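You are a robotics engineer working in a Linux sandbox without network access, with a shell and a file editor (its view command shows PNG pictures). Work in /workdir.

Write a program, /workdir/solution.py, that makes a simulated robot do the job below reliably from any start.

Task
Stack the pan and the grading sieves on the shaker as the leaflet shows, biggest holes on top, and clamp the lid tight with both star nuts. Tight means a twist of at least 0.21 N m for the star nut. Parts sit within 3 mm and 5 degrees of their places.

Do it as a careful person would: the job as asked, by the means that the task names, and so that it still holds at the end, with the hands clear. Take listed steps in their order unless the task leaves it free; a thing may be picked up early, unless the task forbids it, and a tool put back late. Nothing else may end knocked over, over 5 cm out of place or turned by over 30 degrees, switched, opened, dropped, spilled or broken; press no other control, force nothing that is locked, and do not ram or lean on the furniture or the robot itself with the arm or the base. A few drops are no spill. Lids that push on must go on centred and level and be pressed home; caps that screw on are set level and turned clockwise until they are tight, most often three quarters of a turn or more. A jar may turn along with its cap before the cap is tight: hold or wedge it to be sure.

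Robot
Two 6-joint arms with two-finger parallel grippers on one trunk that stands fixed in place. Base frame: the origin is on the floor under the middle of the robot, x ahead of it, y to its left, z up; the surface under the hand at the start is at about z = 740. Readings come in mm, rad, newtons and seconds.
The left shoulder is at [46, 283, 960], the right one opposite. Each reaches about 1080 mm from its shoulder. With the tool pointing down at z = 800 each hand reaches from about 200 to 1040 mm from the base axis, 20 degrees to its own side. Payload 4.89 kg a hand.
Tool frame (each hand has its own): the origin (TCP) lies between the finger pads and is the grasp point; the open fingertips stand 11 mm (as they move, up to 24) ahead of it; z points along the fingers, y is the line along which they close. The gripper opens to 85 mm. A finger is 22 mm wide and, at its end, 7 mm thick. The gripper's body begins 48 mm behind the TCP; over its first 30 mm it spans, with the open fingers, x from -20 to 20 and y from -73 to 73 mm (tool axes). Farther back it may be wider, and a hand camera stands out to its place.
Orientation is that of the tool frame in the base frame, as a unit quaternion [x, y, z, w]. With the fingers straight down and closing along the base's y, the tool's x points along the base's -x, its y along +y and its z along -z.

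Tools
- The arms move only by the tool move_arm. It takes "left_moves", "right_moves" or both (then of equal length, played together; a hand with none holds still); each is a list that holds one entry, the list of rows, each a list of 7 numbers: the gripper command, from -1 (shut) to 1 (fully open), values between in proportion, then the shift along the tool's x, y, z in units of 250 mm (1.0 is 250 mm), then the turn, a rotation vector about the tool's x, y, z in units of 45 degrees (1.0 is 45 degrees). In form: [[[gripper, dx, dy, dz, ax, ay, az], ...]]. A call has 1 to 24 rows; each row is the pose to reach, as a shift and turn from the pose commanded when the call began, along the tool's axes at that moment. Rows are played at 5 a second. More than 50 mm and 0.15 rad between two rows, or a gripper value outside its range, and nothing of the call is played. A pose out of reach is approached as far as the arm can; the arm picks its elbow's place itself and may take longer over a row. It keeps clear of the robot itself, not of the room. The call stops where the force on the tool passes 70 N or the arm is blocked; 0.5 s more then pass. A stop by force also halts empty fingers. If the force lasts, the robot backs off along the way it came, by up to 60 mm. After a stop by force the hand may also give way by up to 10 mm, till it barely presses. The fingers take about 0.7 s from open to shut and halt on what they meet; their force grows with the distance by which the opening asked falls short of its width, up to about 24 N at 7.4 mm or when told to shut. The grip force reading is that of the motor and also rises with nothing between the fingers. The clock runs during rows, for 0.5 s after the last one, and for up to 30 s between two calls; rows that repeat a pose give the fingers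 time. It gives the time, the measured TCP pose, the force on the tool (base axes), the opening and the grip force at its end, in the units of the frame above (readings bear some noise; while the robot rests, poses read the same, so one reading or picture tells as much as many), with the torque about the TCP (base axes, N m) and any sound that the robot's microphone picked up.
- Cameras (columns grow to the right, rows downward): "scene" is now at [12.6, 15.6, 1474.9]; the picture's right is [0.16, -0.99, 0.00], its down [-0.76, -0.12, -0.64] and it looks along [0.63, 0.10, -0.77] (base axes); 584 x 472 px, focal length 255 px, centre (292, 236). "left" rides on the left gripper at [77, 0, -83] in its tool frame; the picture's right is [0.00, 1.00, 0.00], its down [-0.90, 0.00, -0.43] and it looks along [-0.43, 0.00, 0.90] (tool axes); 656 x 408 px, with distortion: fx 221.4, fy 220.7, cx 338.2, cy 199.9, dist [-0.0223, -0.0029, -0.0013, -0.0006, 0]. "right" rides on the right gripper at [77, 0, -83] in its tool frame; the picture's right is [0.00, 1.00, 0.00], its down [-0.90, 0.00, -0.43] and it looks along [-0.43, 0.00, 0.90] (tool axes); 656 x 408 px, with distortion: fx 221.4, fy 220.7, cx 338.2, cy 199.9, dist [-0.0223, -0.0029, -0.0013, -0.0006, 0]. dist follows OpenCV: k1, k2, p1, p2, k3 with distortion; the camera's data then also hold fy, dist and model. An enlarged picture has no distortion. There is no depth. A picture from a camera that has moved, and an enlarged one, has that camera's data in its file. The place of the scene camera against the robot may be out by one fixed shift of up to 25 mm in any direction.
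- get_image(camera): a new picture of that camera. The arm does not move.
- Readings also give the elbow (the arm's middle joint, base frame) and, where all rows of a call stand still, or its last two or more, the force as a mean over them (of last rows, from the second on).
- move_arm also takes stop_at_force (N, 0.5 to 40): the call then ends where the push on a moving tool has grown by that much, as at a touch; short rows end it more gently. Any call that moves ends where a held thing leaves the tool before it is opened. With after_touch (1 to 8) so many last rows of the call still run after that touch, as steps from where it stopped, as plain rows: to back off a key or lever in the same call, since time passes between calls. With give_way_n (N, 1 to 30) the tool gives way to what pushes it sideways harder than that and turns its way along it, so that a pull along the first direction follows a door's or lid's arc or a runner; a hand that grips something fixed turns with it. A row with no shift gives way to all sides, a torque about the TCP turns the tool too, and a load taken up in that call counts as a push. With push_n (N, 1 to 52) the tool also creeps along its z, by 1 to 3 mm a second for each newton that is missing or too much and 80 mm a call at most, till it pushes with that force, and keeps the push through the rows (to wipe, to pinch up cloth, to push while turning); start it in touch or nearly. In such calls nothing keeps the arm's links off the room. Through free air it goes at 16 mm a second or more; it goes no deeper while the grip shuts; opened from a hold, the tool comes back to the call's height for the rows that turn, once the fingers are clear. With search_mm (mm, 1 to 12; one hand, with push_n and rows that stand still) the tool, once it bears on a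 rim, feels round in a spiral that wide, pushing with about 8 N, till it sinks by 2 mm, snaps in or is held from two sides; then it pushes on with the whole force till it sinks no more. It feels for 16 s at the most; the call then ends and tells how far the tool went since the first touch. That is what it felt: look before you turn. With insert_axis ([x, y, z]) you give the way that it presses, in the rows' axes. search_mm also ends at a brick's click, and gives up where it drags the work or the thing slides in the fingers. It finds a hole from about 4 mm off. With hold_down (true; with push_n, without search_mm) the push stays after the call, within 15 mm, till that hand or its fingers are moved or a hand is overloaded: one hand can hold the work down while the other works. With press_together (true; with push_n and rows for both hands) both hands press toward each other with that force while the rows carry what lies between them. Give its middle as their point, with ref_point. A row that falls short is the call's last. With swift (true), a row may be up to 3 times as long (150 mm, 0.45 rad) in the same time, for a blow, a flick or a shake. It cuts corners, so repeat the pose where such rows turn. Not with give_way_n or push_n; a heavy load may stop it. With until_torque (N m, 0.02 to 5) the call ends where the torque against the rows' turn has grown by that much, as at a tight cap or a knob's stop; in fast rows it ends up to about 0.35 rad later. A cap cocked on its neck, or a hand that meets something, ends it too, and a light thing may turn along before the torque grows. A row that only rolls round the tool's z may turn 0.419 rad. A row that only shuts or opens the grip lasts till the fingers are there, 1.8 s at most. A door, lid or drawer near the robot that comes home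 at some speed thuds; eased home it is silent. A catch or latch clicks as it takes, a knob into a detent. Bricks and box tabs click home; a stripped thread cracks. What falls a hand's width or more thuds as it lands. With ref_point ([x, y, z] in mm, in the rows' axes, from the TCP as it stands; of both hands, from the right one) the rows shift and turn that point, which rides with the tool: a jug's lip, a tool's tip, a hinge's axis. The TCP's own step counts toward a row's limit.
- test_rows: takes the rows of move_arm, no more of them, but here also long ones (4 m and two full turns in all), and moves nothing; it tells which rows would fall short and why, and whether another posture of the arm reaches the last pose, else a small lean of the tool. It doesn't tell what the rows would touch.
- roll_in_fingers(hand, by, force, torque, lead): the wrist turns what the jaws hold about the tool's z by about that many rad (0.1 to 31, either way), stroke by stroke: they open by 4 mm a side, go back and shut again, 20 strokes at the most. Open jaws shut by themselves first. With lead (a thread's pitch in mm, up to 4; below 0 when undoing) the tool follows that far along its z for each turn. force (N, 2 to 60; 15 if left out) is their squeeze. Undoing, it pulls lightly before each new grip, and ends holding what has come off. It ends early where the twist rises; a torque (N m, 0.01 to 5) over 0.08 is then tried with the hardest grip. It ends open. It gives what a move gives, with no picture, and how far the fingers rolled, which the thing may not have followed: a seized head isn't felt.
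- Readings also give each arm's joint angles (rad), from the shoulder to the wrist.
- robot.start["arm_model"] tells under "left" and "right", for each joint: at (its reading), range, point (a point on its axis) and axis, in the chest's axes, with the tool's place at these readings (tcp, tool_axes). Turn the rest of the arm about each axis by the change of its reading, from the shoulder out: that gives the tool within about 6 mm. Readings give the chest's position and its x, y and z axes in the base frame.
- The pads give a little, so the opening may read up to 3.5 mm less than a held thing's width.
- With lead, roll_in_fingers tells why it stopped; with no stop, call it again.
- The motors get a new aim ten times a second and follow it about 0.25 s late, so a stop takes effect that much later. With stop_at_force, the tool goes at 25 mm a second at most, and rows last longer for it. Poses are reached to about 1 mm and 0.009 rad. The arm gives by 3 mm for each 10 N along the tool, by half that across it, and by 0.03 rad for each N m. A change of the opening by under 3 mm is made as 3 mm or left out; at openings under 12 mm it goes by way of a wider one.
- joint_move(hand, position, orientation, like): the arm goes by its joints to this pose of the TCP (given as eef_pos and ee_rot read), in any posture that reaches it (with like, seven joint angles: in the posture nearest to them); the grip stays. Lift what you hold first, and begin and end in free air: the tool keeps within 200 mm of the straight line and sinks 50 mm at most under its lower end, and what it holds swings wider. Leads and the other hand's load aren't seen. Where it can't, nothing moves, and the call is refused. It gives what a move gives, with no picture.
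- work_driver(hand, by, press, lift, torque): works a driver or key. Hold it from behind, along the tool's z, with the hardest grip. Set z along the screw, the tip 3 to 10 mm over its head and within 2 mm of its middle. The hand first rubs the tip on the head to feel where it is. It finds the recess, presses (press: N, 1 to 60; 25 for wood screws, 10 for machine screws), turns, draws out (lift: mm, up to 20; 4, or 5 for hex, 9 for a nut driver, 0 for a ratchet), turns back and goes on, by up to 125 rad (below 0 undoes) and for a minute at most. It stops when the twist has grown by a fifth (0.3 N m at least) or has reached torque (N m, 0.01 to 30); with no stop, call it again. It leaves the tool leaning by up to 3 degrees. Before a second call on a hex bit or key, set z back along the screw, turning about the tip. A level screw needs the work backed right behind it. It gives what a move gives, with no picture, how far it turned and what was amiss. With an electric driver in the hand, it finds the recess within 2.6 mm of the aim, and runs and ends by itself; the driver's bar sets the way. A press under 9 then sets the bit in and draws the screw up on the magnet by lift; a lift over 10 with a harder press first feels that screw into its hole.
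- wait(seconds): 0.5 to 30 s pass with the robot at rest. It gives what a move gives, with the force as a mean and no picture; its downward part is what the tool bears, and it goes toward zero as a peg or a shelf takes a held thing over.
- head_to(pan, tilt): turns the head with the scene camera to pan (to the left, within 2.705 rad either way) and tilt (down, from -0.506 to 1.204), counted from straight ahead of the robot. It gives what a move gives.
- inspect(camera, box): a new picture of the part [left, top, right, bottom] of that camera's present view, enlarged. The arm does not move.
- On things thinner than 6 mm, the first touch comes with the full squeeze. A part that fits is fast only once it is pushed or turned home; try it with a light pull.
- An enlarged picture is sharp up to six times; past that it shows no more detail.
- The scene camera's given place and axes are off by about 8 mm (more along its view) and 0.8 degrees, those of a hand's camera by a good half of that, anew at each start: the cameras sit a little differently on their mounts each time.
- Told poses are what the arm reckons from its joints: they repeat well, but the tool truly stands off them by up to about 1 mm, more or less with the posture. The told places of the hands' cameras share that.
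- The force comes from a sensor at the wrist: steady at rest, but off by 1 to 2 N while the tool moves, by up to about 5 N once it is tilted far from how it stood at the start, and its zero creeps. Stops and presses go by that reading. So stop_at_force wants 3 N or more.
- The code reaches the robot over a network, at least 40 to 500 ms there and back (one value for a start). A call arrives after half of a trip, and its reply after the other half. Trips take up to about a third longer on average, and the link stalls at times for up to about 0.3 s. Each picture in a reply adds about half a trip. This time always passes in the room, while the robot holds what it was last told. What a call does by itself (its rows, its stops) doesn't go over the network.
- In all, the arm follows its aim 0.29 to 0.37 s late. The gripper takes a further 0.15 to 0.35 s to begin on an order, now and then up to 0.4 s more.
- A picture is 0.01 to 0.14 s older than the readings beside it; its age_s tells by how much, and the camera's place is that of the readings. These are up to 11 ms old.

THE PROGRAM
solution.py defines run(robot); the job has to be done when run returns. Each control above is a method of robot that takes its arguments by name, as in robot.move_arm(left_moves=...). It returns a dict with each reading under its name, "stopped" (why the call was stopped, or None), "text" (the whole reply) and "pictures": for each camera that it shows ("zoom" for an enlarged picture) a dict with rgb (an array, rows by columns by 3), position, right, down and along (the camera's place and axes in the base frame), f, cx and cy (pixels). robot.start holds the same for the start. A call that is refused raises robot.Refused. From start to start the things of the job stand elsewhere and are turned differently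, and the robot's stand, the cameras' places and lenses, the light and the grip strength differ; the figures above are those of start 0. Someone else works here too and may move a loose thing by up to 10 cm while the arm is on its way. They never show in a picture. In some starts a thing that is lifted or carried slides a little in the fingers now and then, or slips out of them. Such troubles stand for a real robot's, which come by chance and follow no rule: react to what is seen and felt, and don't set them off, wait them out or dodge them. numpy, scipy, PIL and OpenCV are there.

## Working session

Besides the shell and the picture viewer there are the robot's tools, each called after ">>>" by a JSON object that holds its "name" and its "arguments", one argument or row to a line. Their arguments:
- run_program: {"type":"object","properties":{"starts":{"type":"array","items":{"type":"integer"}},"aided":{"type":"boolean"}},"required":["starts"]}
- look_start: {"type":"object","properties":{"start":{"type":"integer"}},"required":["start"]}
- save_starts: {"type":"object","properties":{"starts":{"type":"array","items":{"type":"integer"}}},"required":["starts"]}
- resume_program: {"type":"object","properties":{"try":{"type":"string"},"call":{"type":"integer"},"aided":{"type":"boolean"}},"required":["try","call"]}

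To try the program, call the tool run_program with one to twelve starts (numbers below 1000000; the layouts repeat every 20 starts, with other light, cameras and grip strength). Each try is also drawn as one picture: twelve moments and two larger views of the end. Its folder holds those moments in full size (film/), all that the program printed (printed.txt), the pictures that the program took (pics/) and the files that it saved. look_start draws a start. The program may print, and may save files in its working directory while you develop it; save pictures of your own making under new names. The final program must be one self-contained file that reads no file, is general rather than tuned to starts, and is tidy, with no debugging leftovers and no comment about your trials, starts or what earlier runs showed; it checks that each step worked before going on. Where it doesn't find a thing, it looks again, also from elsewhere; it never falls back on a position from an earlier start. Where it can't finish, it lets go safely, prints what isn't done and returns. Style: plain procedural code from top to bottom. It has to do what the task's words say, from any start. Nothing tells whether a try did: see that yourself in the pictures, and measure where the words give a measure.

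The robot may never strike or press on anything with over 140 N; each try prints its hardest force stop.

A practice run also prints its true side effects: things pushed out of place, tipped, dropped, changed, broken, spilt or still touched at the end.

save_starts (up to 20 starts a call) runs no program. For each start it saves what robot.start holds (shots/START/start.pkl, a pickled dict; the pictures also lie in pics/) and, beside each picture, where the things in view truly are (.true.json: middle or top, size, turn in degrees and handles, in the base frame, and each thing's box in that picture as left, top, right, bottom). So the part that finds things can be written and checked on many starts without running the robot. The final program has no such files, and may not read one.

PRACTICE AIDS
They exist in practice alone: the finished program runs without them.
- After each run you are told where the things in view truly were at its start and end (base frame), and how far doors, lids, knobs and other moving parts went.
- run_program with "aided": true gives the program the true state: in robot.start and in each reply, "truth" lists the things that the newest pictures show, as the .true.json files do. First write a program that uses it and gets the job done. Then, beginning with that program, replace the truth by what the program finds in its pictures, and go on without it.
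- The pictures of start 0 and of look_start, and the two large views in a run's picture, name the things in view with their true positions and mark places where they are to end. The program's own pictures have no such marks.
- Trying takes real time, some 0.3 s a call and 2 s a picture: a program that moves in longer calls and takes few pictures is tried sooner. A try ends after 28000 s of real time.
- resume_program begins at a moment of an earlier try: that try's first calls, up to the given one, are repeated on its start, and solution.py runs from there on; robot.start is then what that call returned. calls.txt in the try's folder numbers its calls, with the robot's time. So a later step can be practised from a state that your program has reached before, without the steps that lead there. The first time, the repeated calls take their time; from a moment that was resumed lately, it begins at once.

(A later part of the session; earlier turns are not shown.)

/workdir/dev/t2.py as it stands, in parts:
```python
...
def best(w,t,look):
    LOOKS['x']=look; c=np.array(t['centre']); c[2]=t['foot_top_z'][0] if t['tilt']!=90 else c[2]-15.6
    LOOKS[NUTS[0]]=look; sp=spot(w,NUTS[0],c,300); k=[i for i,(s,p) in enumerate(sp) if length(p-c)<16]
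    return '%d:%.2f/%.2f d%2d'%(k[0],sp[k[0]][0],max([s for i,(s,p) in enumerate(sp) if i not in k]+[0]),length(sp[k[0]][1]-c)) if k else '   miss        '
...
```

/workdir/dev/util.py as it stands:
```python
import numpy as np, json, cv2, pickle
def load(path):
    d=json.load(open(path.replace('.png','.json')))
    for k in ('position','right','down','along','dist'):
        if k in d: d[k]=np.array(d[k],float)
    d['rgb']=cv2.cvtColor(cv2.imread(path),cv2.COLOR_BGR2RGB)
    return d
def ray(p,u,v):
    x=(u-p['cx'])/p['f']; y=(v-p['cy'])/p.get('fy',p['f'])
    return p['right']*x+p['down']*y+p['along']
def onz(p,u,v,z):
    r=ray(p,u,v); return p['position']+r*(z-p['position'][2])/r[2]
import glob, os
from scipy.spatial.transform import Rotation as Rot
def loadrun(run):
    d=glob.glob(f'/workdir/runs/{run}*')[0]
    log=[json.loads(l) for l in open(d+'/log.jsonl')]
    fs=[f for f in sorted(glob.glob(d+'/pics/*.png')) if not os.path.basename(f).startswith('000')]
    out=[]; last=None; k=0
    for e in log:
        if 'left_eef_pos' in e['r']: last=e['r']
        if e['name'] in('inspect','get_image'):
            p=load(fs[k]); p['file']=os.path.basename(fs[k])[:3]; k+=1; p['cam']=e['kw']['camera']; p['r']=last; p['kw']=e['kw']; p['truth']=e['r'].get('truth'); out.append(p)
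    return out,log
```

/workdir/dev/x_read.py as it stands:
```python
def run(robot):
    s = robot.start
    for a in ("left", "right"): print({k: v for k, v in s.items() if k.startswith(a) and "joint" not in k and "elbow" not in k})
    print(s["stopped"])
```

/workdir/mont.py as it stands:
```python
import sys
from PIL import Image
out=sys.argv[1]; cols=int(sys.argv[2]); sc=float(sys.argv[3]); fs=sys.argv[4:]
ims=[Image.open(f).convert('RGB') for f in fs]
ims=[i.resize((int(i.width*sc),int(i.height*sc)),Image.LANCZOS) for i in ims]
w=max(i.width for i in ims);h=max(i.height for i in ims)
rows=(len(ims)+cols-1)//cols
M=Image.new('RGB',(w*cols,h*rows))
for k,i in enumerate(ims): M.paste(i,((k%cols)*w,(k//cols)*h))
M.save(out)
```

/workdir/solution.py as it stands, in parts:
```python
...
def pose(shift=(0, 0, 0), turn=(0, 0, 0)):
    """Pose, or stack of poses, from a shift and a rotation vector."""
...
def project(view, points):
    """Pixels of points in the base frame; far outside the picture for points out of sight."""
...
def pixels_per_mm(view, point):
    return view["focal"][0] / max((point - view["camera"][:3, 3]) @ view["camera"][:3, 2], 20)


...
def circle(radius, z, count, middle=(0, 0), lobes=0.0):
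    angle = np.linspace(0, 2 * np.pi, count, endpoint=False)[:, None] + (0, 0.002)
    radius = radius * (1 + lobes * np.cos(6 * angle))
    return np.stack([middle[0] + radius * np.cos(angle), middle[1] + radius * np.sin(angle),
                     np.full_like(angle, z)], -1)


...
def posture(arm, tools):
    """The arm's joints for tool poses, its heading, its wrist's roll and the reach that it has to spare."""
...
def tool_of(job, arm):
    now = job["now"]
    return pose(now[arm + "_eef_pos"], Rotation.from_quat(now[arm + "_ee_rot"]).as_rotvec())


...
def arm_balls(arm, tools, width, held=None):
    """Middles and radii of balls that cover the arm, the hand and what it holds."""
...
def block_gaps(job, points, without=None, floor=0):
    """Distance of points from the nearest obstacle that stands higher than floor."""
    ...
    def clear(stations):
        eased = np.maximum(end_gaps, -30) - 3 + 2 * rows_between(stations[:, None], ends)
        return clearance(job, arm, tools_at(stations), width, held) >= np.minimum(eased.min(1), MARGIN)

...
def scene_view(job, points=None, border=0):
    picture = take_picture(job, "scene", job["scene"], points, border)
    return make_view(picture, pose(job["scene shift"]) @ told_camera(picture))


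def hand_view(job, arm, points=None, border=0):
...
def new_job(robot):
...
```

View /tmp/a.png

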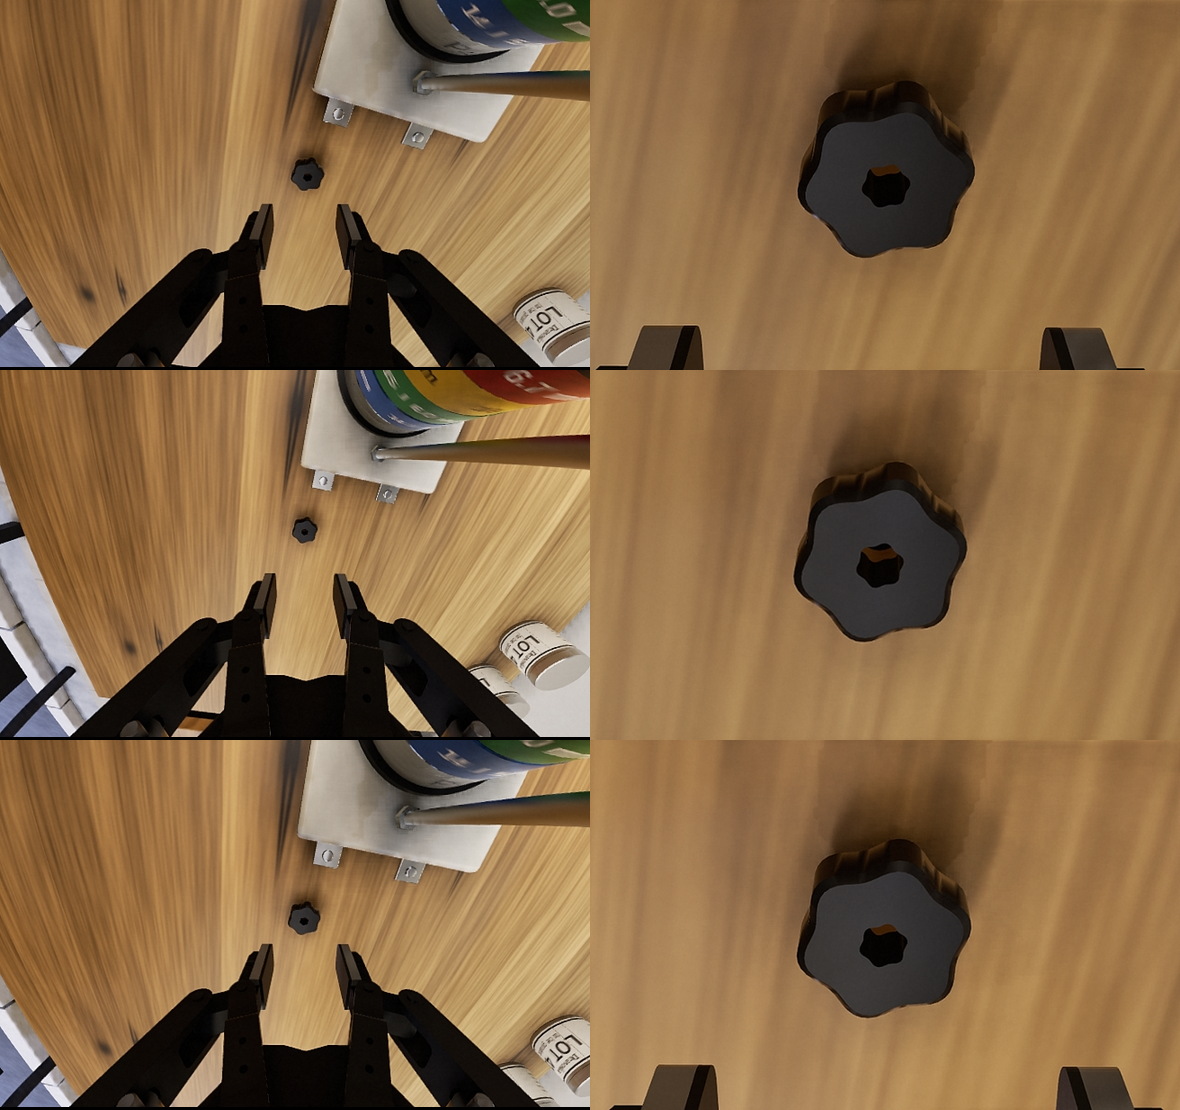

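```bash
cd /workdir && cp solution.py /tmp/solution_031.py && cp dev/x_read.py solution.py && python3 - <<'E'
import json,glob,numpy as np
# closing calls on the table in earlier traced runs: duration, height and force
rows=[]
for f in glob.glob('/workdir/runs/0[12]*/log.jsonl'):
    L=[json.loads(l) for l in open(f)]; pw={}
    for e in L:
        if e['name']!='move_arm': continue
        r=e['r']; h='left' if 'left_moves' in e['kw'] else 'right'; R=np.array(e['kw'][h+'_moves'][0])
        if r['stopped'] and 'as was asked' not in r['stopped'] and 'left the tool' not in r['stopped'] and 'torque' not in r['stopped']: print(f[14:25],e['n'],r[h+'_eef_pos'],r[h+'_width'],r['stopped'][:120])
        if len(R)==3 and not R[:,1:].any() and R[0,0]==-1 and r[h+'_eef_pos'][2]<772 and r[h+'_width']>20: rows.append((r[h+'_eef_pos'][2],r[h+'_ft_force'][2]))
rows=np.array(rows); print(len(rows),np.percentile(rows,[0,5,50,95,100],axis=0).round(1).T)
E
```

```text
013_start12 144 [670.6, 41.1, 987.9] 28.1 stopped in row 4 (left hand): it sank and bears again, or is held from two sides; the commanded pose is now the measured
015_start26 47 [621.7, -73.2, 818.4] 4.0 stopped in row 4 (right hand): it sank and bears again, or is held from two sides; the commanded pose is now the measure
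015_start26 55 [621.6, -71.2, 818.1] 4.0 stopped in row 4 (right hand): it sank and bears again, or is held from two sides; the commanded pose is now the measure
015_start26 61 [620.9, -73.1, 817.8] 4.0 stopped in row 4 (right hand): it sank and bears again, or is held from two sides; the commanded pose is now the measure
015_start26 72 [620.8, -74.1, 818.7] 4.0 stopped in row 4 (right hand): it sank and bears again, or is held from two sides; the commanded pose is now the measure
015_start26 78 [620.2, -72.9, 818.4] 4.0 stopped in row 4 (right hand): it sank and bears again, or is held from two sides; the commanded pose is now the measure
015_start26 84 [621.1, -68.0, 817.4] 4.0 stopped in row 4 (right hand): it sank and bears again, or is held from two sides; the commanded pose is now the measure
015_start26 90 [622.4, -72.5, 817.5] 4.0 stopped in row 4 (right hand): it sank and bears again, or is held from two sides; the commanded pose is now the measure
015_start26 96 [621.0, -71.7, 818.0] 4.0 stopped in row 4 (right hand): it sank and bears again, or is held from two sides; the commanded pose is now the measure
015_start26 102 [620.9, -73.1, 818.1] 4.0 stopped in row 4 (right hand): it sank and bears again, or is held from two sides; the commanded pose is now the measure
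015_start26 113 [620.5, -73.2, 817.9] 4.0 stopped in row 4 (right hand): it sank and bears again, or is held from two sides; the commanded pose is now the measure
015_start26 119 [620.5, -72.3, 818.8] 4.0 stopped in row 4 (right hand): it sank and bears again, or is held from two sides; the commanded pose is now the measure
015_start26 135 [621.7, -71.2, 818.3] 4.0 stopped in row 4 (right hand): it sank and bears again, or is held from two sides; the commanded pose is now the measure
015_start26 141 [619.4, -72.4, 818.1] 4.0 stopped in row 4 (right hand): it sank and bears again, or is held from two sides; the commanded pose is now the measure
015_start26 147 [619.9, -73.2, 818.9] 4.0 stopped in row 4 (right hand): it sank and bears again, or is held from two sides; the commanded pose is now the measure
015_start26 163 [621.7, -73.8, 818.3] 4.3 stopped in row 4 (right hand): it sank and bears again, or is held from two sides; the commanded pose is now the measure
015_start26 206 [622.4, -71.9, 846.6] 4.0 stopped in row 4 (right hand): it sank and bears again, or is held from two sides; the commanded pose is now the measure
015_start26 259 [620.9, -71.7, 905.2] 4.0 stopped in row 4 (left hand): it sank and bears again, or is held from two sides; the commanded pose is now the measured
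014_start17 69 [581.7, 33.2, 830.8] 30.0 stopped in row 1 (right hand): the force on the tool passed its limit at 140 N (the readings are from after the stop); t
014_start17 73 [581.4, 29.8, 823.3] 7.6 stopped in row 2 (right hand): the force on the tool passed its limit at 75 N (the readings are from after the stop); th
014_start17 77 [581.6, 29.3, 823.4] 7.6 stopped in row 4 (right hand): the force on the tool passed its limit at 78 N (the readings are from after the stop); th
014_start17 82 [581.4, 29.1, 823.3] 8.0 stopped in row 4 (right hand): the force on the tool passed its limit at 76 N (the readings are from after the stop); th
014_start17 87 [581.5, 29.0, 823.4] 8.0 stopped in row 4 (right hand): the force on the tool passed its limit at 73 N (the readings are from after the stop); th
014_start17 92 [581.6, 28.8, 823.1] 8.0 stopped in row 5 (right hand): the force on the tool passed its limit at 74 N (the readings are from after the stop); th
014_start17 97 [581.6, 28.9, 823.3] 8.0 stopped in row 4 (right hand): the force on the tool passed its limit at 74 N (the readings are from after the stop); th
014_start17 102 [581.7, 28.8, 823.3] 8.0 stopped in row 5 (right hand): the force on the tool passed its limit at 73 N (the readings are from after the stop); th
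014_start17 107 [581.6, 28.9, 823.3] 8.0 stopped in row 4 (right hand): the force on the tool passed its limit at 73 N (the readings are from after the stop); th
014_start17 112 [581.5, 29.1, 823.4] 7.6 stopped in row 5 (right hand): the force on the tool passed its limit at 71 N (the readings are from after the stop); th
014_start17 117 [581.5, 29.3, 823.6] 7.2 stopped in row 4 (right hand): the force on the tool passed its limit at 73 N (the readings are from after the stop); th
014_start17 122 [581.4, 29.0, 823.4] 7.2 stopped in row 4 (right hand): the force on the tool passed its limit at 75 N (the readings are from after the stop); th
014_start17 127 [581.6, 29.0, 823.5] 7.6 stopped in row 4 (right hand): the force on the tool passed its limit at 75 N (the readings are from after the stop); th
014_start17 132 [582.1, 28.7, 823.4] 8.0 stopped in row 5 (right hand): the force on the tool passed its limit at 73 N (the readings are from after the stop); th
014_start17 137 [581.6, 29.5, 823.5] 7.6 stopped in row 5 (right hand): the force on the tool passed its limit at 72 N (the readings are from after the stop); th
014_start17 142 [581.7, 29.3, 823.7] 7.2 stopped in row 4 (right hand): the force on the tool passed its limit at 73 N (the readings are from after the stop); th
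014_start17 147 [581.9, 29.1, 823.7] 7.2 stopped in row 5 (right hand): the force on the tool passed its limit at 77 N (the readings are from after the stop); th
014_start17 152 [581.5, 29.0, 823.5] 7.6 stopped in row 4 (right hand): the force on the tool passed its limit at 73 N (the readings are from after the stop); th
014_start17 157 [581.5, 29.0, 823.7] 7.6 stopped in row 4 (right hand): the force on the tool passed its limit at 74 N (the readings are from after the stop); th
014_start17 162 [581.7, 28.7, 823.3] 8.0 stopped in row 5 (right hand): the force on the tool passed its limit at 75 N (the readings are from after the stop); th
014_start17 168 [581.6, 28.8, 823.4] 7.6 stopped in row 2 (right hand): the force on the tool passed its limit at 74 N (the readings are from after the stop); th
014_start17 172 [581.7, 28.7, 823.4] 8.0 stopped in row 4 (right hand): the force on the tool passed its limit at 74 N (the readings are from after the stop); th
014_start17 177 [581.6, 29.1, 823.5] 7.6 stopped in row 6 (right hand): the force on the tool passed its limit at 74 N (the readings are from after the stop); th
014_start17 182 [581.5, 29.1, 823.4] 7.6 stopped in row 4 (right hand): the force on the tool passed its limit at 76 N (the readings are from after the stop); th
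014_start17 187 [581.4, 29.0, 823.6] 7.6 stopped in row 4 (right hand): the force on the tool passed its limit at 75 N (the readings are from after the stop); th
014_start17 193 [581.5, 29.2, 823.3] 7.6 stopped in row 2 (right hand): the force on the tool passed its limit at 77 N (the readings are from after the stop); th
014_start17 197 [581.6, 28.8, 823.2] 8.0 stopped in row 4 (right hand): the force on the tool passed its limit at 75 N (the readings are from after the stop); th
014_start17 202 [581.6, 29.1, 823.2] 8.0 stopped in row 5 (right hand): the force on the tool passed its limit at 74 N (the readings are from after the stop); th
014_start17 207 [581.6, 28.9, 823.4] 8.0 stopped in row 4 (right hand): the force on the tool passed its limit at 73 N (the readings are from after the stop); th
014_start17 212 [581.7, 28.6, 823.5] 7.6 stopped in row 6 (right hand): the force on the tool passed its limit at 70 N (the readings are from after the stop); th
014_start17 217 [581.8, 28.8, 823.7] 7.6 stopped in row 4 (right hand): the force on the tool passed its limit at 76 N (the readings are from after the stop); th
014_start17 222 [581.5, 29.2, 823.3] 8.0 stopped in row 4 (right hand): the force on the tool passed its limit at 72 N (the readings are from after the stop); th
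012_start3/ 47 [769.9, 27.2, 819.7] 4.2 stopped in row 4 (right hand): it sank and bears again, or is held from two sides; the commanded pose is now the measure
015_start15 54 [621.2, -24.6, 818.4] 4.0 stopped in row 4 (right hand): it sank and bears again, or is held from two sides; the commanded pose is now the measure
015_start15 65 [621.2, -25.2, 818.6] 4.0 stopped in row 4 (right hand): it sank and bears again, or is held from two sides; the commanded pose is now the measure
015_start15 82 [620.5, -26.2, 815.4] 4.0 stopped in row 4 (right hand): it sank and bears again, or is held from two sides; the commanded pose is now the measure
015_start15 93 [622.2, -21.7, 818.3] 4.0 stopped in row 4 (right hand): it sank and bears again, or is held from two sides; the commanded pose is now the measure
015_start15 99 [620.6, -24.1, 818.5] 4.0 stopped in row 4 (right hand): it sank and bears again, or is held from two sides; the commanded pose is now the measure
015_start15 105 [622.1, -27.0, 818.5] 4.0 stopped in row 4 (right hand): it sank and bears again, or is held from two sides; the commanded pose is now the measure
015_start15 111 [621.5, -23.7, 819.1] 4.0 stopped in row 4 (right hand): it sank and bears again, or is held from two sides; the commanded pose is now the measure
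015_start15 117 [622.5, -26.5, 819.2] 4.0 stopped in row 4 (right hand): it sank and bears again, or is held from two sides; the commanded pose is now the measure
015_start15 123 [621.0, -24.1, 819.1] 3.7 stopped in row 4 (right hand): it sank and bears again, or is held from two sides; the commanded pose is now the measure
015_start15 129 [621.2, -24.0, 818.6] 3.7 stopped in row 4 (right hand): it sank and bears again, or is held from two sides; the commanded pose is now the measure
015_start15 135 [621.6, -23.8, 818.5] 3.7 stopped in row 4 (right hand): it sank and bears again, or is held from two sides; the commanded pose is now the measure
015_start15 146 [621.7, -21.3, 818.3] 3.1 stopped in row 4 (right hand): it sank and bears again, or is held from two sides; the commanded pose is now the measure
015_start15 163 [620.8, -23.3, 816.3] 4.0 stopped in row 4 (right hand): it sank and bears again, or is held from two sides; the commanded pose is now the measure
015_start15 169 [620.8, -24.3, 818.9] 4.0 stopped in row 4 (right hand): it sank and bears again, or is held from two sides; the commanded pose is now the measure
015_start15 186 [620.6, -24.0, 819.0] 4.0 stopped in row 4 (right hand): it sank and bears again, or is held from two sides; the commanded pose is now the measure
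015_start15 192 [621.3, -23.6, 818.7] 4.0 stopped in row 4 (right hand): it sank and bears again, or is held from two sides; the commanded pose is now the measure
015_start20 47 [621.6, 74.4, 820.1] 4.0 stopped in row 4 (right hand): it sank and bears again, or is held from two sides; the commanded pose is now the measure
015_start20 55 [622.4, 72.8, 818.4] 4.0 stopped in row 4 (right hand): it sank and bears again, or is held from two sides; the commanded pose is now the measure
015_start20 66 [622.1, 74.2, 819.0] 4.0 stopped in row 4 (right hand): it sank and bears again, or is held from two sides; the commanded pose is now the measure
015_start20 72 [621.0, 76.3, 818.7] 4.0 stopped in row 4 (right hand): it sank and bears again, or is held from two sides; the commanded pose is now the measure
015_start20 83 [621.8, 72.6, 819.4] 4.0 stopped in row 4 (right hand): it sank and bears again, or is held from two sides; the commanded pose is now the measure
015_start20 100 [622.6, 73.9, 819.2] 4.0 stopped in row 4 (right hand): it sank and bears again, or is held from two sides; the commanded pose is now the measure
015_start20 106 [622.9, 74.6, 819.6] 4.0 stopped in row 4 (right hand): it sank and bears again, or is held from two sides; the commanded pose is now the measure
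015_start20 118 [622.0, 72.7, 816.8] 4.0 stopped in row 4 (right hand): it sank and bears again, or is held from two sides; the commanded pose is now the measure
015_start20 124 [620.7, 75.0, 819.7] 4.0 stopped in row 4 (right hand): it sank and bears again, or is held from two sides; the commanded pose is now the measure
015_start20 147 [621.8, 74.4, 817.5] 4.0 stopped in row 4 (right hand): it sank and bears again, or is held from two sides; the commanded pose is now the measure
015_start20 169 [621.8, 73.5, 820.0] 4.0 stopped in row 4 (right hand): it sank and bears again, or is held from two sides; the commanded pose is now the measure
015_start20 181 [621.2, 74.0, 817.2] 4.0 stopped in row 4 (right hand): it sank and bears again, or is held from two sides; the commanded pose is now the measure
015_start7/ 57 [621.2, 27.0, 819.3] 3.5 stopped in row 4 (right hand): it sank and bears again, or is held from two sides; the commanded pose is now the measure
015_start7/ 63 [622.7, 25.0, 818.9] 3.5 stopped in row 4 (right hand): it sank and bears again, or is held from two sides; the commanded pose is now the measure
015_start7/ 74 [621.6, 25.8, 819.2] 4.1 stopped in row 4 (right hand): it sank and bears again, or is held from two sides; the commanded pose is now the measure
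015_start7/ 80 [622.0, 25.9, 819.0] 4.1 stopped in row 4 (right hand): it sank and bears again, or is held from two sides; the commanded pose is now the measure
015_start7/ 86 [621.8, 24.9, 818.8] 4.1 stopped in row 4 (right hand): it sank and bears again, or is held from two sides; the commanded pose is now the measure
015_start7/ 98 [620.8, 26.0, 816.6] 4.1 stopped in row 4 (right hand): it sank and bears again, or is held from two sides; the commanded pose is now the measure
015_start7/ 114 [622.6, 27.4, 818.8] 4.1 stopped in row 4 (right hand): it sank and bears again, or is held from two sides; the commanded pose is now the measure
015_start7/ 120 [623.2, 27.5, 818.8] 4.1 stopped in row 4 (right hand): it sank and bears again, or is held from two sides; the commanded pose is now the measure
015_start7/ 138 [621.1, 25.9, 817.0] 4.1 stopped in row 4 (right hand): it sank and bears again, or is held from two sides; the commanded pose is now the measure
015_start7/ 144 [620.8, 26.4, 818.9] 4.1 stopped in row 4 (right hand): it sank and bears again, or is held from two sides; the commanded pose is now the measure
015_start7/ 155 [622.0, 26.3, 818.4] 4.1 stopped in row 4 (right hand): it sank and bears again, or is held from two sides; the commanded pose is now the measure
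015_start7/ 161 [621.6, 25.1, 819.7] 3.5 stopped in row 4 (right hand): it sank and bears again, or is held from two sides; the commanded pose is now the measure
015_start7/ 167 [622.6, 26.4, 819.3] 3.5 stopped in row 4 (right hand): it sank and bears again, or is held from two sides; the commanded pose is now the measure
015_start7/ 179 [621.2, 26.2, 817.1] 3.5 stopped in row 4 (right hand): it sank and bears again, or is held from two sides; the commanded pose is now the measure
< truncated lines 94-121 >
...bears again, or is held from two sides; the commanded pose is now the measure
015_start5/ 140 [621.0, 27.0, 819.5] 4.1 stopped in row 4 (right hand): it sank and bears again, or is held from two sides; the commanded pose is now the measure
015_start5/ 167 [622.6, 26.6, 818.9] 4.1 stopped in row 4 (right hand): it sank and bears again, or is held from two sides; the commanded pose is now the measure
015_start5/ 183 [621.1, 25.9, 819.9] 4.1 stopped in row 4 (right hand): it sank and bears again, or is held from two sides; the commanded pose is now the measure
015_start22 54 [720.9, 26.6, 816.9] 3.6 stopped in row 4 (right hand): it sank and bears again, or is held from two sides; the commanded pose is now the measure
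015_start22 60 [720.0, 26.5, 816.8] 3.6 stopped in row 4 (right hand): it sank and bears again, or is held from two sides; the commanded pose is now the measure
015_start22 66 [720.8, 26.9, 817.7] 3.6 stopped in row 4 (right hand): it sank and bears again, or is held from two sides; the commanded pose is now the measure
015_start22 72 [722.2, 25.3, 816.9] 4.0 stopped in row 4 (right hand): it sank and bears again, or is held from two sides; the commanded pose is now the measure
015_start22 78 [720.7, 25.8, 816.9] 4.0 stopped in row 4 (right hand): it sank and bears again, or is held from two sides; the commanded pose is now the measure
015_start22 84 [722.1, 25.8, 816.9] 4.0 stopped in row 4 (right hand): it sank and bears again, or is held from two sides; the commanded pose is now the measure
015_start22 95 [720.4, 26.3, 817.0] 4.0 stopped in row 4 (right hand): it sank and bears again, or is held from two sides; the commanded pose is now the measure
015_start22 101 [720.2, 26.6, 817.1] 4.0 stopped in row 4 (right hand): it sank and bears again, or is held from two sides; the commanded pose is now the measure
015_start22 107 [721.8, 28.2, 817.1] 4.0 stopped in row 4 (right hand): it sank and bears again, or is held from two sides; the commanded pose is now the measure
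015_start22 118 [720.7, 25.1, 817.5] 4.0 stopped in row 4 (right hand): it sank and bears again, or is held from two sides; the commanded pose is now the measure
015_start22 130 [720.3, 26.4, 815.4] 3.6 stopped in row 4 (right hand): it sank and bears again, or is held from two sides; the commanded pose is now the measure
015_start22 136 [722.0, 26.9, 817.0] 3.6 stopped in row 4 (right hand): it sank and bears again, or is held from two sides; the commanded pose is now the measure
015_start22 147 [721.5, 24.3, 821.3] 3.2 stopped in row 4 (right hand): it sank and bears again, or is held from two sides; the commanded pose is now the measure
015_start22 164 [720.5, 26.8, 817.4] 4.0 stopped in row 4 (right hand): it sank and bears again, or is held from two sides; the commanded pose is now the measure
015_start22 170 [720.5, 26.8, 816.8] 4.0 stopped in row 4 (right hand): it sank and bears again, or is held from two sides; the commanded pose is now the measure
015_start22 176 [721.3, 26.5, 817.2] 4.0 stopped in row 4 (right hand): it sank and bears again, or is held from two sides; the commanded pose is now the measure
015_start22 182 [720.9, 25.6, 817.1] 4.0 stopped in row 4 (right hand): it sank and bears again, or is held from two sides; the commanded pose is now the measure
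015_start22 193 [720.1, 26.8, 817.3] 4.0 stopped in row 4 (right hand): it sank and bears again, or is held from two sides; the commanded pose is now the measure
015_start22 283 [721.8, 24.7, 875.3] 3.6 stopped in row 4 (right hand): it sank and bears again, or is held from two sides; the commanded pose is now the measure
015_start22 289 [723.9, 27.2, 874.4] 3.6 stopped in row 4 (right hand): it sank and bears again, or is held from two sides; the commanded pose is now the measure
015_start22 295 [718.4, 22.6, 876.8] 3.6 stopped in row 4 (right hand): it sank and bears again, or is held from two sides; the commanded pose is now the measure
015_start22 316 [718.6, 28.4, 883.0] 3.6 stopped in row 4 (right hand): it sank and bears again, or is held from two sides; the commanded pose is now the measure
015_start22 388 [719.4, 30.1, 877.0] 3.6 stopped in row 4 (right hand): it sank and bears again, or is held from two sides; the commanded pose is now the measure
015_start22 439 [721.1, 25.6, 901.4] 3.6 stopped in row 4 (right hand): it sank and bears again, or is held from two sides; the commanded pose is now the measure
013_start9/ 47 [722.2, 124.6, 819.5] 4.0 stopped in row 4 (right hand): it sank and bears again, or is held from two sides; the commanded pose is now the measure
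015_start17 47 [572.0, 27.0, 820.8] 3.6 stopped in row 4 (right hand): it sank and bears again, or is held from two sides; the commanded pose is now the measure
015_start17 55 [571.6, 24.7, 819.1] 3.6 stopped in row 4 (right hand): it sank and bears again, or is held from two sides; the commanded pose is now the measure
015_start17 61 [572.8, 25.8, 819.0] 3.6 stopped in row 4 (right hand): it sank and bears again, or is held from two sides; the commanded pose is now the measure
015_start17 78 [572.4, 26.9, 817.1] 3.6 stopped in row 4 (right hand): it sank and bears again, or is held from two sides; the commanded pose is now the measure
015_start17 84 [572.8, 26.3, 819.1] 3.6 stopped in row 4 (right hand): it sank and bears again, or is held from two sides; the commanded pose is now the measure
015_start17 101 [572.2, 24.6, 817.9] 4.0 stopped in row 4 (right hand): it sank and bears again, or is held from two sides; the commanded pose is now the measure
015_start17 107 [571.1, 24.5, 819.0] 4.0 stopped in row 4 (right hand): it sank and bears again, or is held from two sides; the commanded pose is now the measure
015_start17 113 [572.7, 26.1, 819.1] 4.0 stopped in row 4 (right hand): it sank and bears again, or is held from two sides; the commanded pose is now the measure
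015_start17 119 [572.3, 27.7, 818.8] 4.0 stopped in row 4 (right hand): it sank and bears again, or is held from two sides; the commanded pose is now the measure
015_start17 131 [571.6, 24.3, 817.6] 4.0 stopped in row 4 (right hand): it sank and bears again, or is held from two sides; the commanded pose is now the measure
015_start17 137 [571.7, 24.0, 819.6] 4.0 stopped in row 4 (right hand): it sank and bears again, or is held from two sides; the commanded pose is now the measure
015_start17 143 [572.0, 25.8, 819.6] 4.0 stopped in row 4 (right hand): it sank and bears again, or is held from two sides; the commanded pose is now the measure
015_start17 149 [571.8, 24.6, 819.5] 4.0 stopped in row 4 (right hand): it sank and bears again, or is held from two sides; the commanded pose is now the measure
015_start17 155 [570.9, 25.2, 819.5] 4.0 stopped in row 4 (right hand): it sank and bears again, or is held from two sides; the commanded pose is now the measure
015_start17 161 [571.1, 23.7, 819.3] 4.0 stopped in row 4 (right hand): it sank and bears again, or is held from two sides; the commanded pose is now the measure
015_start17 182 [571.5, 24.2, 819.5] 4.0 stopped in row 4 (right hand): it sank and bears again, or is held from two sides; the commanded pose is now the measure
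015_start17 188 [571.3, 24.5, 819.2] 4.0 stopped in row 4 (right hand): it sank and bears again, or is held from two sides; the commanded pose is now the measure
015_start17 194 [572.0, 24.0, 819.2] 4.0 stopped in row 4 (right hand): it sank and bears again, or is held from two sides; the commanded pose is now the measure
014_start20 291 [623.3, 75.8, 846.5] 3.6 stopped in row 4 (left hand): it sank and bears again, or is held from two sides; the commanded pose is now the measured
014_start20 297 [623.7, 78.1, 849.6] 3.6 stopped in row 4 (left hand): it sank and bears again, or is held from two sides; the commanded pose is now the measured
014_start20 303 [620.5, 79.1, 850.5] 4.0 stopped in row 4 (left hand): it sank and bears again, or is held from two sides; the commanded pose is now the measured
014_start20 357 [622.2, 74.5, 844.3] 3.6 stopped in row 4 (left hand): it sank and bears again, or is held from two sides; the commanded pose is now the measured
014_start20 369 [622.5, 78.3, 844.1] 4.0 stopped in row 4 (left hand): it sank and bears again, or is held from two sides; the commanded pose is now the measured
015_start19 70 [570.9, 25.9, 819.0] 4.1 stopped in row 4 (right hand): it sank and bears again, or is held from two sides; the commanded pose is now the measure
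015_start19 76 [572.3, 27.1, 819.9] 4.1 stopped in row 4 (right hand): it sank and bears again, or is held from two sides; the commanded pose is now the measure
015_start19 82 [572.5, 26.8, 819.8] 4.1 stopped in row 4 (right hand): it sank and bears again, or is held from two sides; the commanded pose is now the measure
015_start19 88 [572.4, 26.9, 819.6] 4.1 stopped in row 4 (right hand): it sank and bears again, or is held from two sides; the commanded pose is now the measure
015_start19 94 [570.8, 26.7, 819.6] 4.1 stopped in row 4 (right hand): it sank and bears again, or is held from two sides; the commanded pose is now the measure
015_start19 100 [571.6, 25.3, 819.9] 4.1 stopped in row 4 (right hand): it sank and bears again, or is held from two sides; the commanded pose is now the measure
015_start19 106 [572.1, 27.9, 819.8] 3.6 stopped in row 4 (right hand): it sank and bears again, or is held from two sides; the commanded pose is now the measure
015_start19 112 [570.6, 26.4, 819.7] 3.6 stopped in row 4 (right hand): it sank and bears again, or is held from two sides; the commanded pose is now the measure
015_start19 118 [572.5, 26.7, 819.5] 3.6 stopped in row 4 (right hand): it sank and bears again, or is held from two sides; the commanded pose is now the measure
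015_start19 124 [572.8, 25.7, 819.6] 3.2 stopped in row 4 (right hand): it sank and bears again, or is held from two sides; the commanded pose is now the measure
015_start19 130 [571.0, 26.9, 819.1] 3.6 stopped in row 4 (right hand): it sank and bears again, or is held from two sides; the commanded pose is now the measure
015_start19 141 [571.2, 27.1, 819.2] 3.6 stopped in row 4 (right hand): it sank and bears again, or is held from two sides; the commanded pose is now the measure
015_start19 152 [572.6, 27.0, 819.2] 3.6 stopped in row 4 (right hand): it sank and bears again, or is held from two sides; the commanded pose is now the measure
015_start19 163 [572.5, 26.3, 819.0] 3.6 stopped in row 4 (right hand): it sank and bears again, or is held from two sides; the commanded pose is now the measure
015_start19 175 [572.5, 28.4, 816.8] 4.1 stopped in row 4 (right hand): it sank and bears again, or is held from two sides; the commanded pose is now the measure
015_start19 181 [570.9, 26.8, 819.4] 4.1 stopped in row 4 (right hand): it sank and bears again, or is held from two sides; the commanded pose is now the measure
015_start19 187 [572.1, 28.2, 819.4] 4.1 stopped in row 4 (right hand): it sank and bears again, or is held from two sides; the commanded pose is now the measure
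015_start19 199 [572.3, 27.1, 817.1] 4.1 stopped in row 4 (right hand): it sank and bears again, or is held from two sides; the commanded pose is now the measure
015_start19 205 [571.3, 26.5, 819.0] 4.1 stopped in row 4 (right hand): it sank and bears again, or is held from two sides; the commanded pose is now the measure
015_start19 352 [674.6, 42.7, 970.8] 4.1 stopped in row 4 (left hand): the force on the tool passed its limit at 76 N (the readings are from after the stop); the
015_start16 54 [571.5, -74.1, 819.3] 3.6 stopped in row 4 (right hand): it sank and bears again, or is held from two sides; the commanded pose is now the measure
015_start16 60 [572.2, -73.5, 819.2] 3.6 stopped in row 4 (right hand): it sank and bears again, or is held from two sides; the commanded pose is now the measure
015_start16 72 [572.0, -73.1, 815.4] 3.6 stopped in row 4 (right hand): it sank and bears again, or is held from two sides; the commanded pose is now the measure
015_start16 78 [572.3, -77.9, 819.0] 3.6 stopped in row 4 (right hand): it sank and bears again, or is held from two sides; the commanded pose is now the measure
015_start16 84 [572.6, -74.3, 819.0] 4.0 stopped in row 4 (right hand): it sank and bears again, or is held from two sides; the commanded pose is now the measure
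015_start16 90 [572.8, -74.4, 818.4] 4.0 stopped in row 4 (right hand): it sank and bears again, or is held from two sides; the commanded pose is now the measure
015_start16 96 [572.3, -75.2, 818.8] 4.4 stopped in row 4 (right hand): it sank and bears again, or is held from two sides; the commanded pose is now the measure
015_start16 102 [570.9, -74.4, 818.7] 4.0 stopped in row 4 (right hand): it sank and bears again, or is held from two sides; the commanded pose is now the measure
015_start16 113 [571.4, -74.3, 818.6] 4.0 stopped in row 4 (right hand): it sank and bears again, or is held from two sides; the commanded pose is now the measure
015_start16 119 [572.4, -73.4, 818.5] 4.0 stopped in row 4 (right hand): it sank and bears again, or is held from two sides; the commanded pose is now the measure
015_start16 136 [571.6, -72.5, 818.3] 4.0 stopped in row 4 (right hand): it sank and bears again, or is held from two sides; the commanded pose is now the measure
015_start16 142 [572.7, -73.5, 819.4] 4.0 stopped in row 4 (right hand): it sank and bears again, or is held from two sides; the commanded pose is now the measure
015_start16 148 [571.7, -73.0, 818.7] 4.0 stopped in row 4 (right hand): it sank and bears again, or is held from two sides; the commanded pose is now the measure
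015_start16 154 [572.5, -73.7, 818.7] 4.0 stopped in row 4 (right hand): it sank and bears again, or is held from two sides; the commanded pose is now the measure
015_start16 160 [571.3, -74.1, 818.5] 4.0 stopped in row 4 (right hand): it sank and bears again, or is held from two sides; the commanded pose is now the measure
015_start16 166 [572.0, -73.5, 819.0] 4.0 stopped in row 4 (right hand): it sank and bears again, or is held from two sides; the commanded pose is now the measure
015_start16 182 [572.4, -73.7, 818.9] 4.0 stopped in row 4 (right hand): it sank and bears again, or is held from two sides; the commanded pose is now the measure
015_start18 47 [671.2, 77.1, 818.5] 3.5 stopped in row 4 (right hand): it sank and bears again, or is held from two sides; the commanded pose is now the measure
015_start18 55 [672.1, 77.3, 818.0] 3.5 stopped in row 4 (right hand): it sank and bears again, or is held from two sides; the commanded pose is now the measure
015_start18 61 [677.2, 79.0, 818.8] 3.5 stopped in row 4 (right hand): it sank and bears again, or is held from two sides; the commanded pose is now the measure
201 [[ 7.638e+02  7.660e+02  7.678e+02  7.692e+02  7.705e+02]
 [-1.700e+00 -4.000e-01  6.000e-01  2.300e+00  5.400e+00]]
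```

>>> {"name": "resume_program", "arguments": {
  "try": "031_start70",
  "call": 213
}}

```text
start 70: the program ran to its end; ended at 395 s after 0 calls; force stops 1, the hardest at 70 N; side effects: grade lid is still touched; picture: runs/032_start70/film.png
truly, at the start (base frame, mm): catch pan middle [502.0, -252.0, 757.0], turned 15.0 degrees; grading sieve middle [862.0, -77.0, 757.0], turned -142.0 degrees; grading sieve middle [482.0, -1.0, 757.0], turned 102.0 degrees; grading sieve middle [561.0, 388.0, 757.0], turned 28.0 degrees; grading sieve middle [909.0, -254.0, 757.0], turned 114.0 degrees; grading sieve middle [576.0, 155.0, 757.0], turned 74.0 degrees; clamp lid middle [867.0, 391.0, 760.0], turned -3.0 degrees; star nut middle [718.0, -77.0, 750.0], turned 145.0 degrees; star nut middle [630.0, -176.0, 750.0], turned 52.0 degrees
truly, at the end (base frame, mm): catch pan middle [771.0, 90.0, 802.0], turned 63.0 degrees; grading sieve middle [772.0, 90.0, 830.0], turned -121.0 degrees; grading sieve middle [772.0, 90.0, 858.0], turned 122.0 degrees; grading sieve middle [771.0, 90.0, 886.0], turned -12.0 degrees; grading sieve middle [772.0, 90.0, 914.0], turned 125.0 degrees; grading sieve middle [771.0, 89.0, 942.0], turned 63.0 degrees; clamp lid middle [771.0, 90.0, 973.0], turned -90.0 degrees; star nut middle [719.0, -78.0, 750.0], turned 145.0 degrees; star nut middle [770.0, 20.0, 980.0], turned -154.0 degrees; lot tin middle [1150.0, -210.0, 777.0], turned -82.0 degrees
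{'left_eef_pos': [719.6, -80.0, 775.2], 'left_ee_rot': [0.639, 0.769, 0.0, 0.006], 'left_ft_force': [0.1, 0.1, 0.2], 'left_mean force': [0.64, 0.57, -3.84], 'left_ft_torque': [0.01, 0.01, -0.02], 'left_width': 34.5, 'left_finger_force': 1.3}
{'right_eef_pos': [389.0, -478.6, 1060.8], 'right_ee_rot': [0.003, 1.0, 0.0, -0.003], 'right_ft_force': [0.5, 0.5, 0.0], 'right_mean force': [0.41, 0.24, -0.11], 'right_ft_torque': [-0.07, 0.05, 0.01], 'right_width': 22.0, 'right_finger_force': 0.0}
stopped in row 1 (left hand): the force on the tool passed its limit at 70 N (the readings are from after the stop); the commanded pose is now the measured one
```

```bash
cd /workdir && cp /tmp/solution_031.py solution.py && cmp solution.py runs/031_start70/solution.py && echo restored
```

```text
restored
```

```bash
cd /workdir && cat > dev/x_read.py <<'E'

def run(robot):
    s = robot.wait(seconds=0.5); s["pictures"] = {c: robot.get_image(camera=c)["pictures"][c] for c in ("scene", "left", "right")}
    robot.start.clear(); robot.start.update(s); job = new_job(robot); job["shaker"] = pose((770, 90, 784))
    job["things"]["lid"] = pose((771, 90, 952), (0, 0, np.pi / 2))
    T = tool_of(job, "left"); print(s["left_joint angles"], s["left_elbow"], [j.round().tolist() for j in posture("left", T)["joints"]])
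    m, r = arm_balls("left", T, 35); g = block_gaps(job, m, floor=800) - r; print("gap", g.min().round(1), m[g.argmin()].round())
    v = scene_view(job, np.array([[720., 50, 960]]), 200); im = v["rgb"][..., ::-1].copy()
    for p, q in zip(m, r): cv2.circle(im, tuple(int(x) for x in project(v, p)), int(q * pixels_per_mm(v, p)), (255, 0, 255), 1)
    cv2.imwrite("mine_scene.png", im)
    e = np.array([770., -380, 960]); a = np.array([0, 1., 0]); x = np.array([0, 0, 1.]); R = np.column_stack([x, np.cross(a, x), a])
    goal = pose(e, Rotation.from_matrix(R).as_rotvec()) @ pose((-77, 0, 83))
    try:
        job["now"] = robot.joint_move(hand="right", position=goal[:3, 3].tolist(), orientation=Rotation.from_matrix(R).as_quat().tolist())
        v = hand_view(job, "right", np.array([[720., 90, 980]]), 150); im = v["rgb"][..., ::-1].copy()
        cv2.imwrite("mine_side.png", im)
    except robot.Refused as e: print(e)
E
sed -i '/^    e = np.array/,$d' dev/x_read.py; cat src/*.py dev/x_read.py > solution.py
```

```text
(no output)
```

>>> {"name": "resume_program", "arguments": {
  "try": "031_start70",
  "call": 213,
  "aided": true
}}

```text
start 70: the program ran to its end; ended at 397 s after 5 calls; force stops 1, the hardest at 70 N; side effects: grade lid is still touched; picture: runs/033_start70/film.png
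truly, at the start (base frame, mm): catch pan middle [502.0, -252.0, 757.0], turned 15.0 degrees; grading sieve middle [862.0, -77.0, 757.0], turned -142.0 degrees; grading sieve middle [482.0, -1.0, 757.0], turned 102.0 degrees; grading sieve middle [561.0, 388.0, 757.0], turned 28.0 degrees; grading sieve middle [909.0, -254.0, 757.0], turned 114.0 degrees; grading sieve middle [576.0, 155.0, 757.0], turned 74.0 degrees; clamp lid middle [867.0, 391.0, 760.0], turned -3.0 degrees; star nut middle [718.0, -77.0, 750.0], turned 145.0 degrees; star nut middle [630.0, -176.0, 750.0], turned 52.0 degrees
truly, at the end (base frame, mm): catch pan middle [771.0, 90.0, 802.0], turned 63.0 degrees; grading sieve middle [772.0, 90.0, 830.0], turned -121.0 degrees; grading sieve middle [772.0, 90.0, 858.0], turned 122.0 degrees; grading sieve middle [771.0, 90.0, 886.0], turned -12.0 degrees; grading sieve middle [772.0, 90.0, 914.0], turned 125.0 degrees; grading sieve middle [771.0, 89.0, 942.0], turned 63.0 degrees; star nut middle [719.0, -78.0, 750.0], turned 145.0 degrees; star nut middle [770.0, 20.0, 980.0], turned -154.0 degrees; lot tin middle [1150.0, -210.0, 777.0], turned -82.0 degrees
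[0.485, 1.012, 0.0, 1.004, 2.028, 1.567, -0.902] [376.0, 246.1, 1184.9] [[717.0, -79.0, 1017.0], [629.0, -32.0, 1016.0], [691.0, 87.0, 1016.0], [379.0, 252.0, 1185.0]]
gap 13.2 [ 704.  110. 1016.]
```

```bash
cd /workdir && cp /tmp/solution_031.py solution.py; python3 mont.py /tmp/a.png 1 1.4 runs/033_start70/mine_scene.png
```

```text
(no output)
```

View /tmp/a.png

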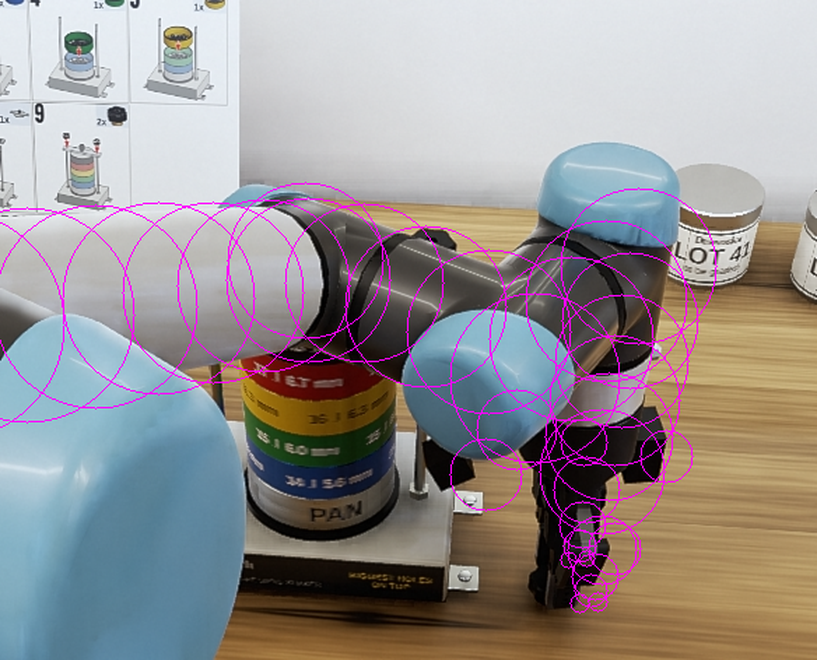

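```bash
cd /workdir/dev && cat > near.py <<'E'
from data import *
import json,glob,re
out=[]
for d in sorted(glob.glob('/workdir/runs/01[6-7]*')+glob.glob('/workdir/runs/020*')):
    try: sh=np.array(re.findall(r'shaker <\[ *([-\d.]+) +([-\d.]+)',open(d+'/trace.txt').read())[0],float).round(-1)
    except Exception: continue
    top=None; best={}
    for l in open(d+'/log.jsonl'):
        e=json.loads(l); r=e['r']
        for t in r.get('truth',[]):
            if 'centre' in t and np.abs(t['centre'][:2]-sh).max()<6 and 790<t['centre'][2]<976: top=max(top or 0,t['centre'][2])
        if e['name']!='move_arm': continue
        h='left' if 'left_moves' in e['kw'] else 'right'; T=tool_of({'now':r},h)
        if T[2,3]>800: continue
        job={'shaker':pose((*sh,784)),'fetching at':2000,'things':{}}
        if top: job['things']={'lid':pose((*sh,952),(0,0,np.pi/2))} if top>970 else {'pan':pose((*sh,top-17))}
        w,k,c,el=posture(h,T)['joints']
        for nm,a,b,hi in (('wrist2',w,k,1.6),('wrist1',k,c,1.45),('forearm',c,el,.6)):
            s=np.linspace(0,hi,30); P=a+s[:,None]*(b-a); g=block_gaps(job,P,'back',800)
            if g.min()<best.get(nm,(66,))[0]: best[nm]=(round(g.min()),nm,round(s[g.argmin()],2).item(),d[-11:],e['n'],h,top,T[2,3].item())
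    out+=best.values()
for o in sorted(out)[:40]: print(*o)
E
python3 near.py; grep -n "sits_right" ../runs/020_start46/trace.txt | head -8 | cut -c1-100
```

```text
29 wrist2 1.6 /016_start8 181 left 974.0 767.6
30 wrist2 1.6 /017_start8 285 left 973.0 768.2
32 wrist2 1.6 016_start16 174 right 974.0 767.1
32 wrist2 1.6 020_start48 172 left 973.0 767.6
36 wrist2 1.54 020_start41 164 left 973.0 769.2
39 wrist2 1.6 /016_start1 169 left 973.0 768.3
41 wrist1 1.45 /016_start9 243 left 975.0 768.4
41 wrist1 1.45 020_start49 222 left 974.0 768.9
41 wrist1 1.45 020_start51 211 left 973.0 768.1
41 wrist2 1.6 016_start17 204 right 973.0 768.1
43 wrist2 1.49 /016_start7 234 left 974.0 768.4
43 wrist2 1.6 016_start14 219 left 973.0 768.3
45 wrist2 1.43 020_start47 181 left 973.0 769.8
47 wrist2 1.6 017_start17 336 left 804.0 768.1
48 wrist1 0.45 020_start44 39 left None 767.5
48 wrist2 1.6 /016_start4 147 left 913.0 775.2
52 wrist1 0.0 017_start17 358 left 804.0 765.3
53 wrist2 1.27 020_start51 167 right 973.0 767.4
53 wrist2 1.6 /017_start0 57 left 830.0 774.7
53 wrist2 1.6 020_start44 122 left 913.0 774.9
54 wrist2 1.43 017_start13 171 right 858.0 769.1
54 wrist2 1.6 020_start40 59 left 829.0 774.7
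56 wrist2 1.27 017_start11 252 right 973.0 768.5
57 wrist1 0.0 /017_start8 311 right 973.0 768.0
57 wrist1 0.4 /016_start4 39 left None 767.9
57 wrist1 1.25 020_start50 227 left 973.0 774.9
57 wrist2 1.32 017_start21 249 left 973.0 768.5
58 wrist1 1.45 016_start17 107 left 914.0 775.6
59 wrist1 0.0 020_start41 164 left 973.0 769.2
60 forearm 0.0 020_start50 226 left 973.0 774.9
60 wrist1 0.0 /016_start7 234 left 974.0 768.4
60 wrist1 0.0 017_start21 249 left 973.0 768.5
60 wrist1 0.0 020_start47 181 left 973.0 769.8
60 wrist1 1.45 020_start46 181 right 941.0 776.0
61 wrist1 0.0 /016_start1 211 left 973.0 767.8
61 wrist1 0.0 017_start11 251 right 973.0 768.4
61 wrist2 1.54 020_start49 57 left 829.0 774.7
62 wrist1 1.45 /016_start5 135 right 940.0 777.0
62 wrist1 1.45 /017_start5 156 right 941.0 776.3
62 wrist1 1.45 020_start45 124 right 942.0 776.4
60: 100.3 #50 sits_right ( right pan) -> True  
82: 128.5 #67 sits_right ( right blue sieve) -> True  
103: 157.3 #84 sits_right ( right green sieve) -> True  
125: 191.1 #102 sits_right ( left yellow sieve) -> True  
187: 274.8 #150 sits_right ( right yellow sieve) -> False  cpu 2.8
216: 318.2 #170 sits_right ( right green sieve) -> False  cpu 2.2
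238: 357.2 #187 sits_right ( right blue sieve) -> False  cpu 2.3
260: 396.6 #204 sits_right ( right pan) -> False  cpu 2.0
```

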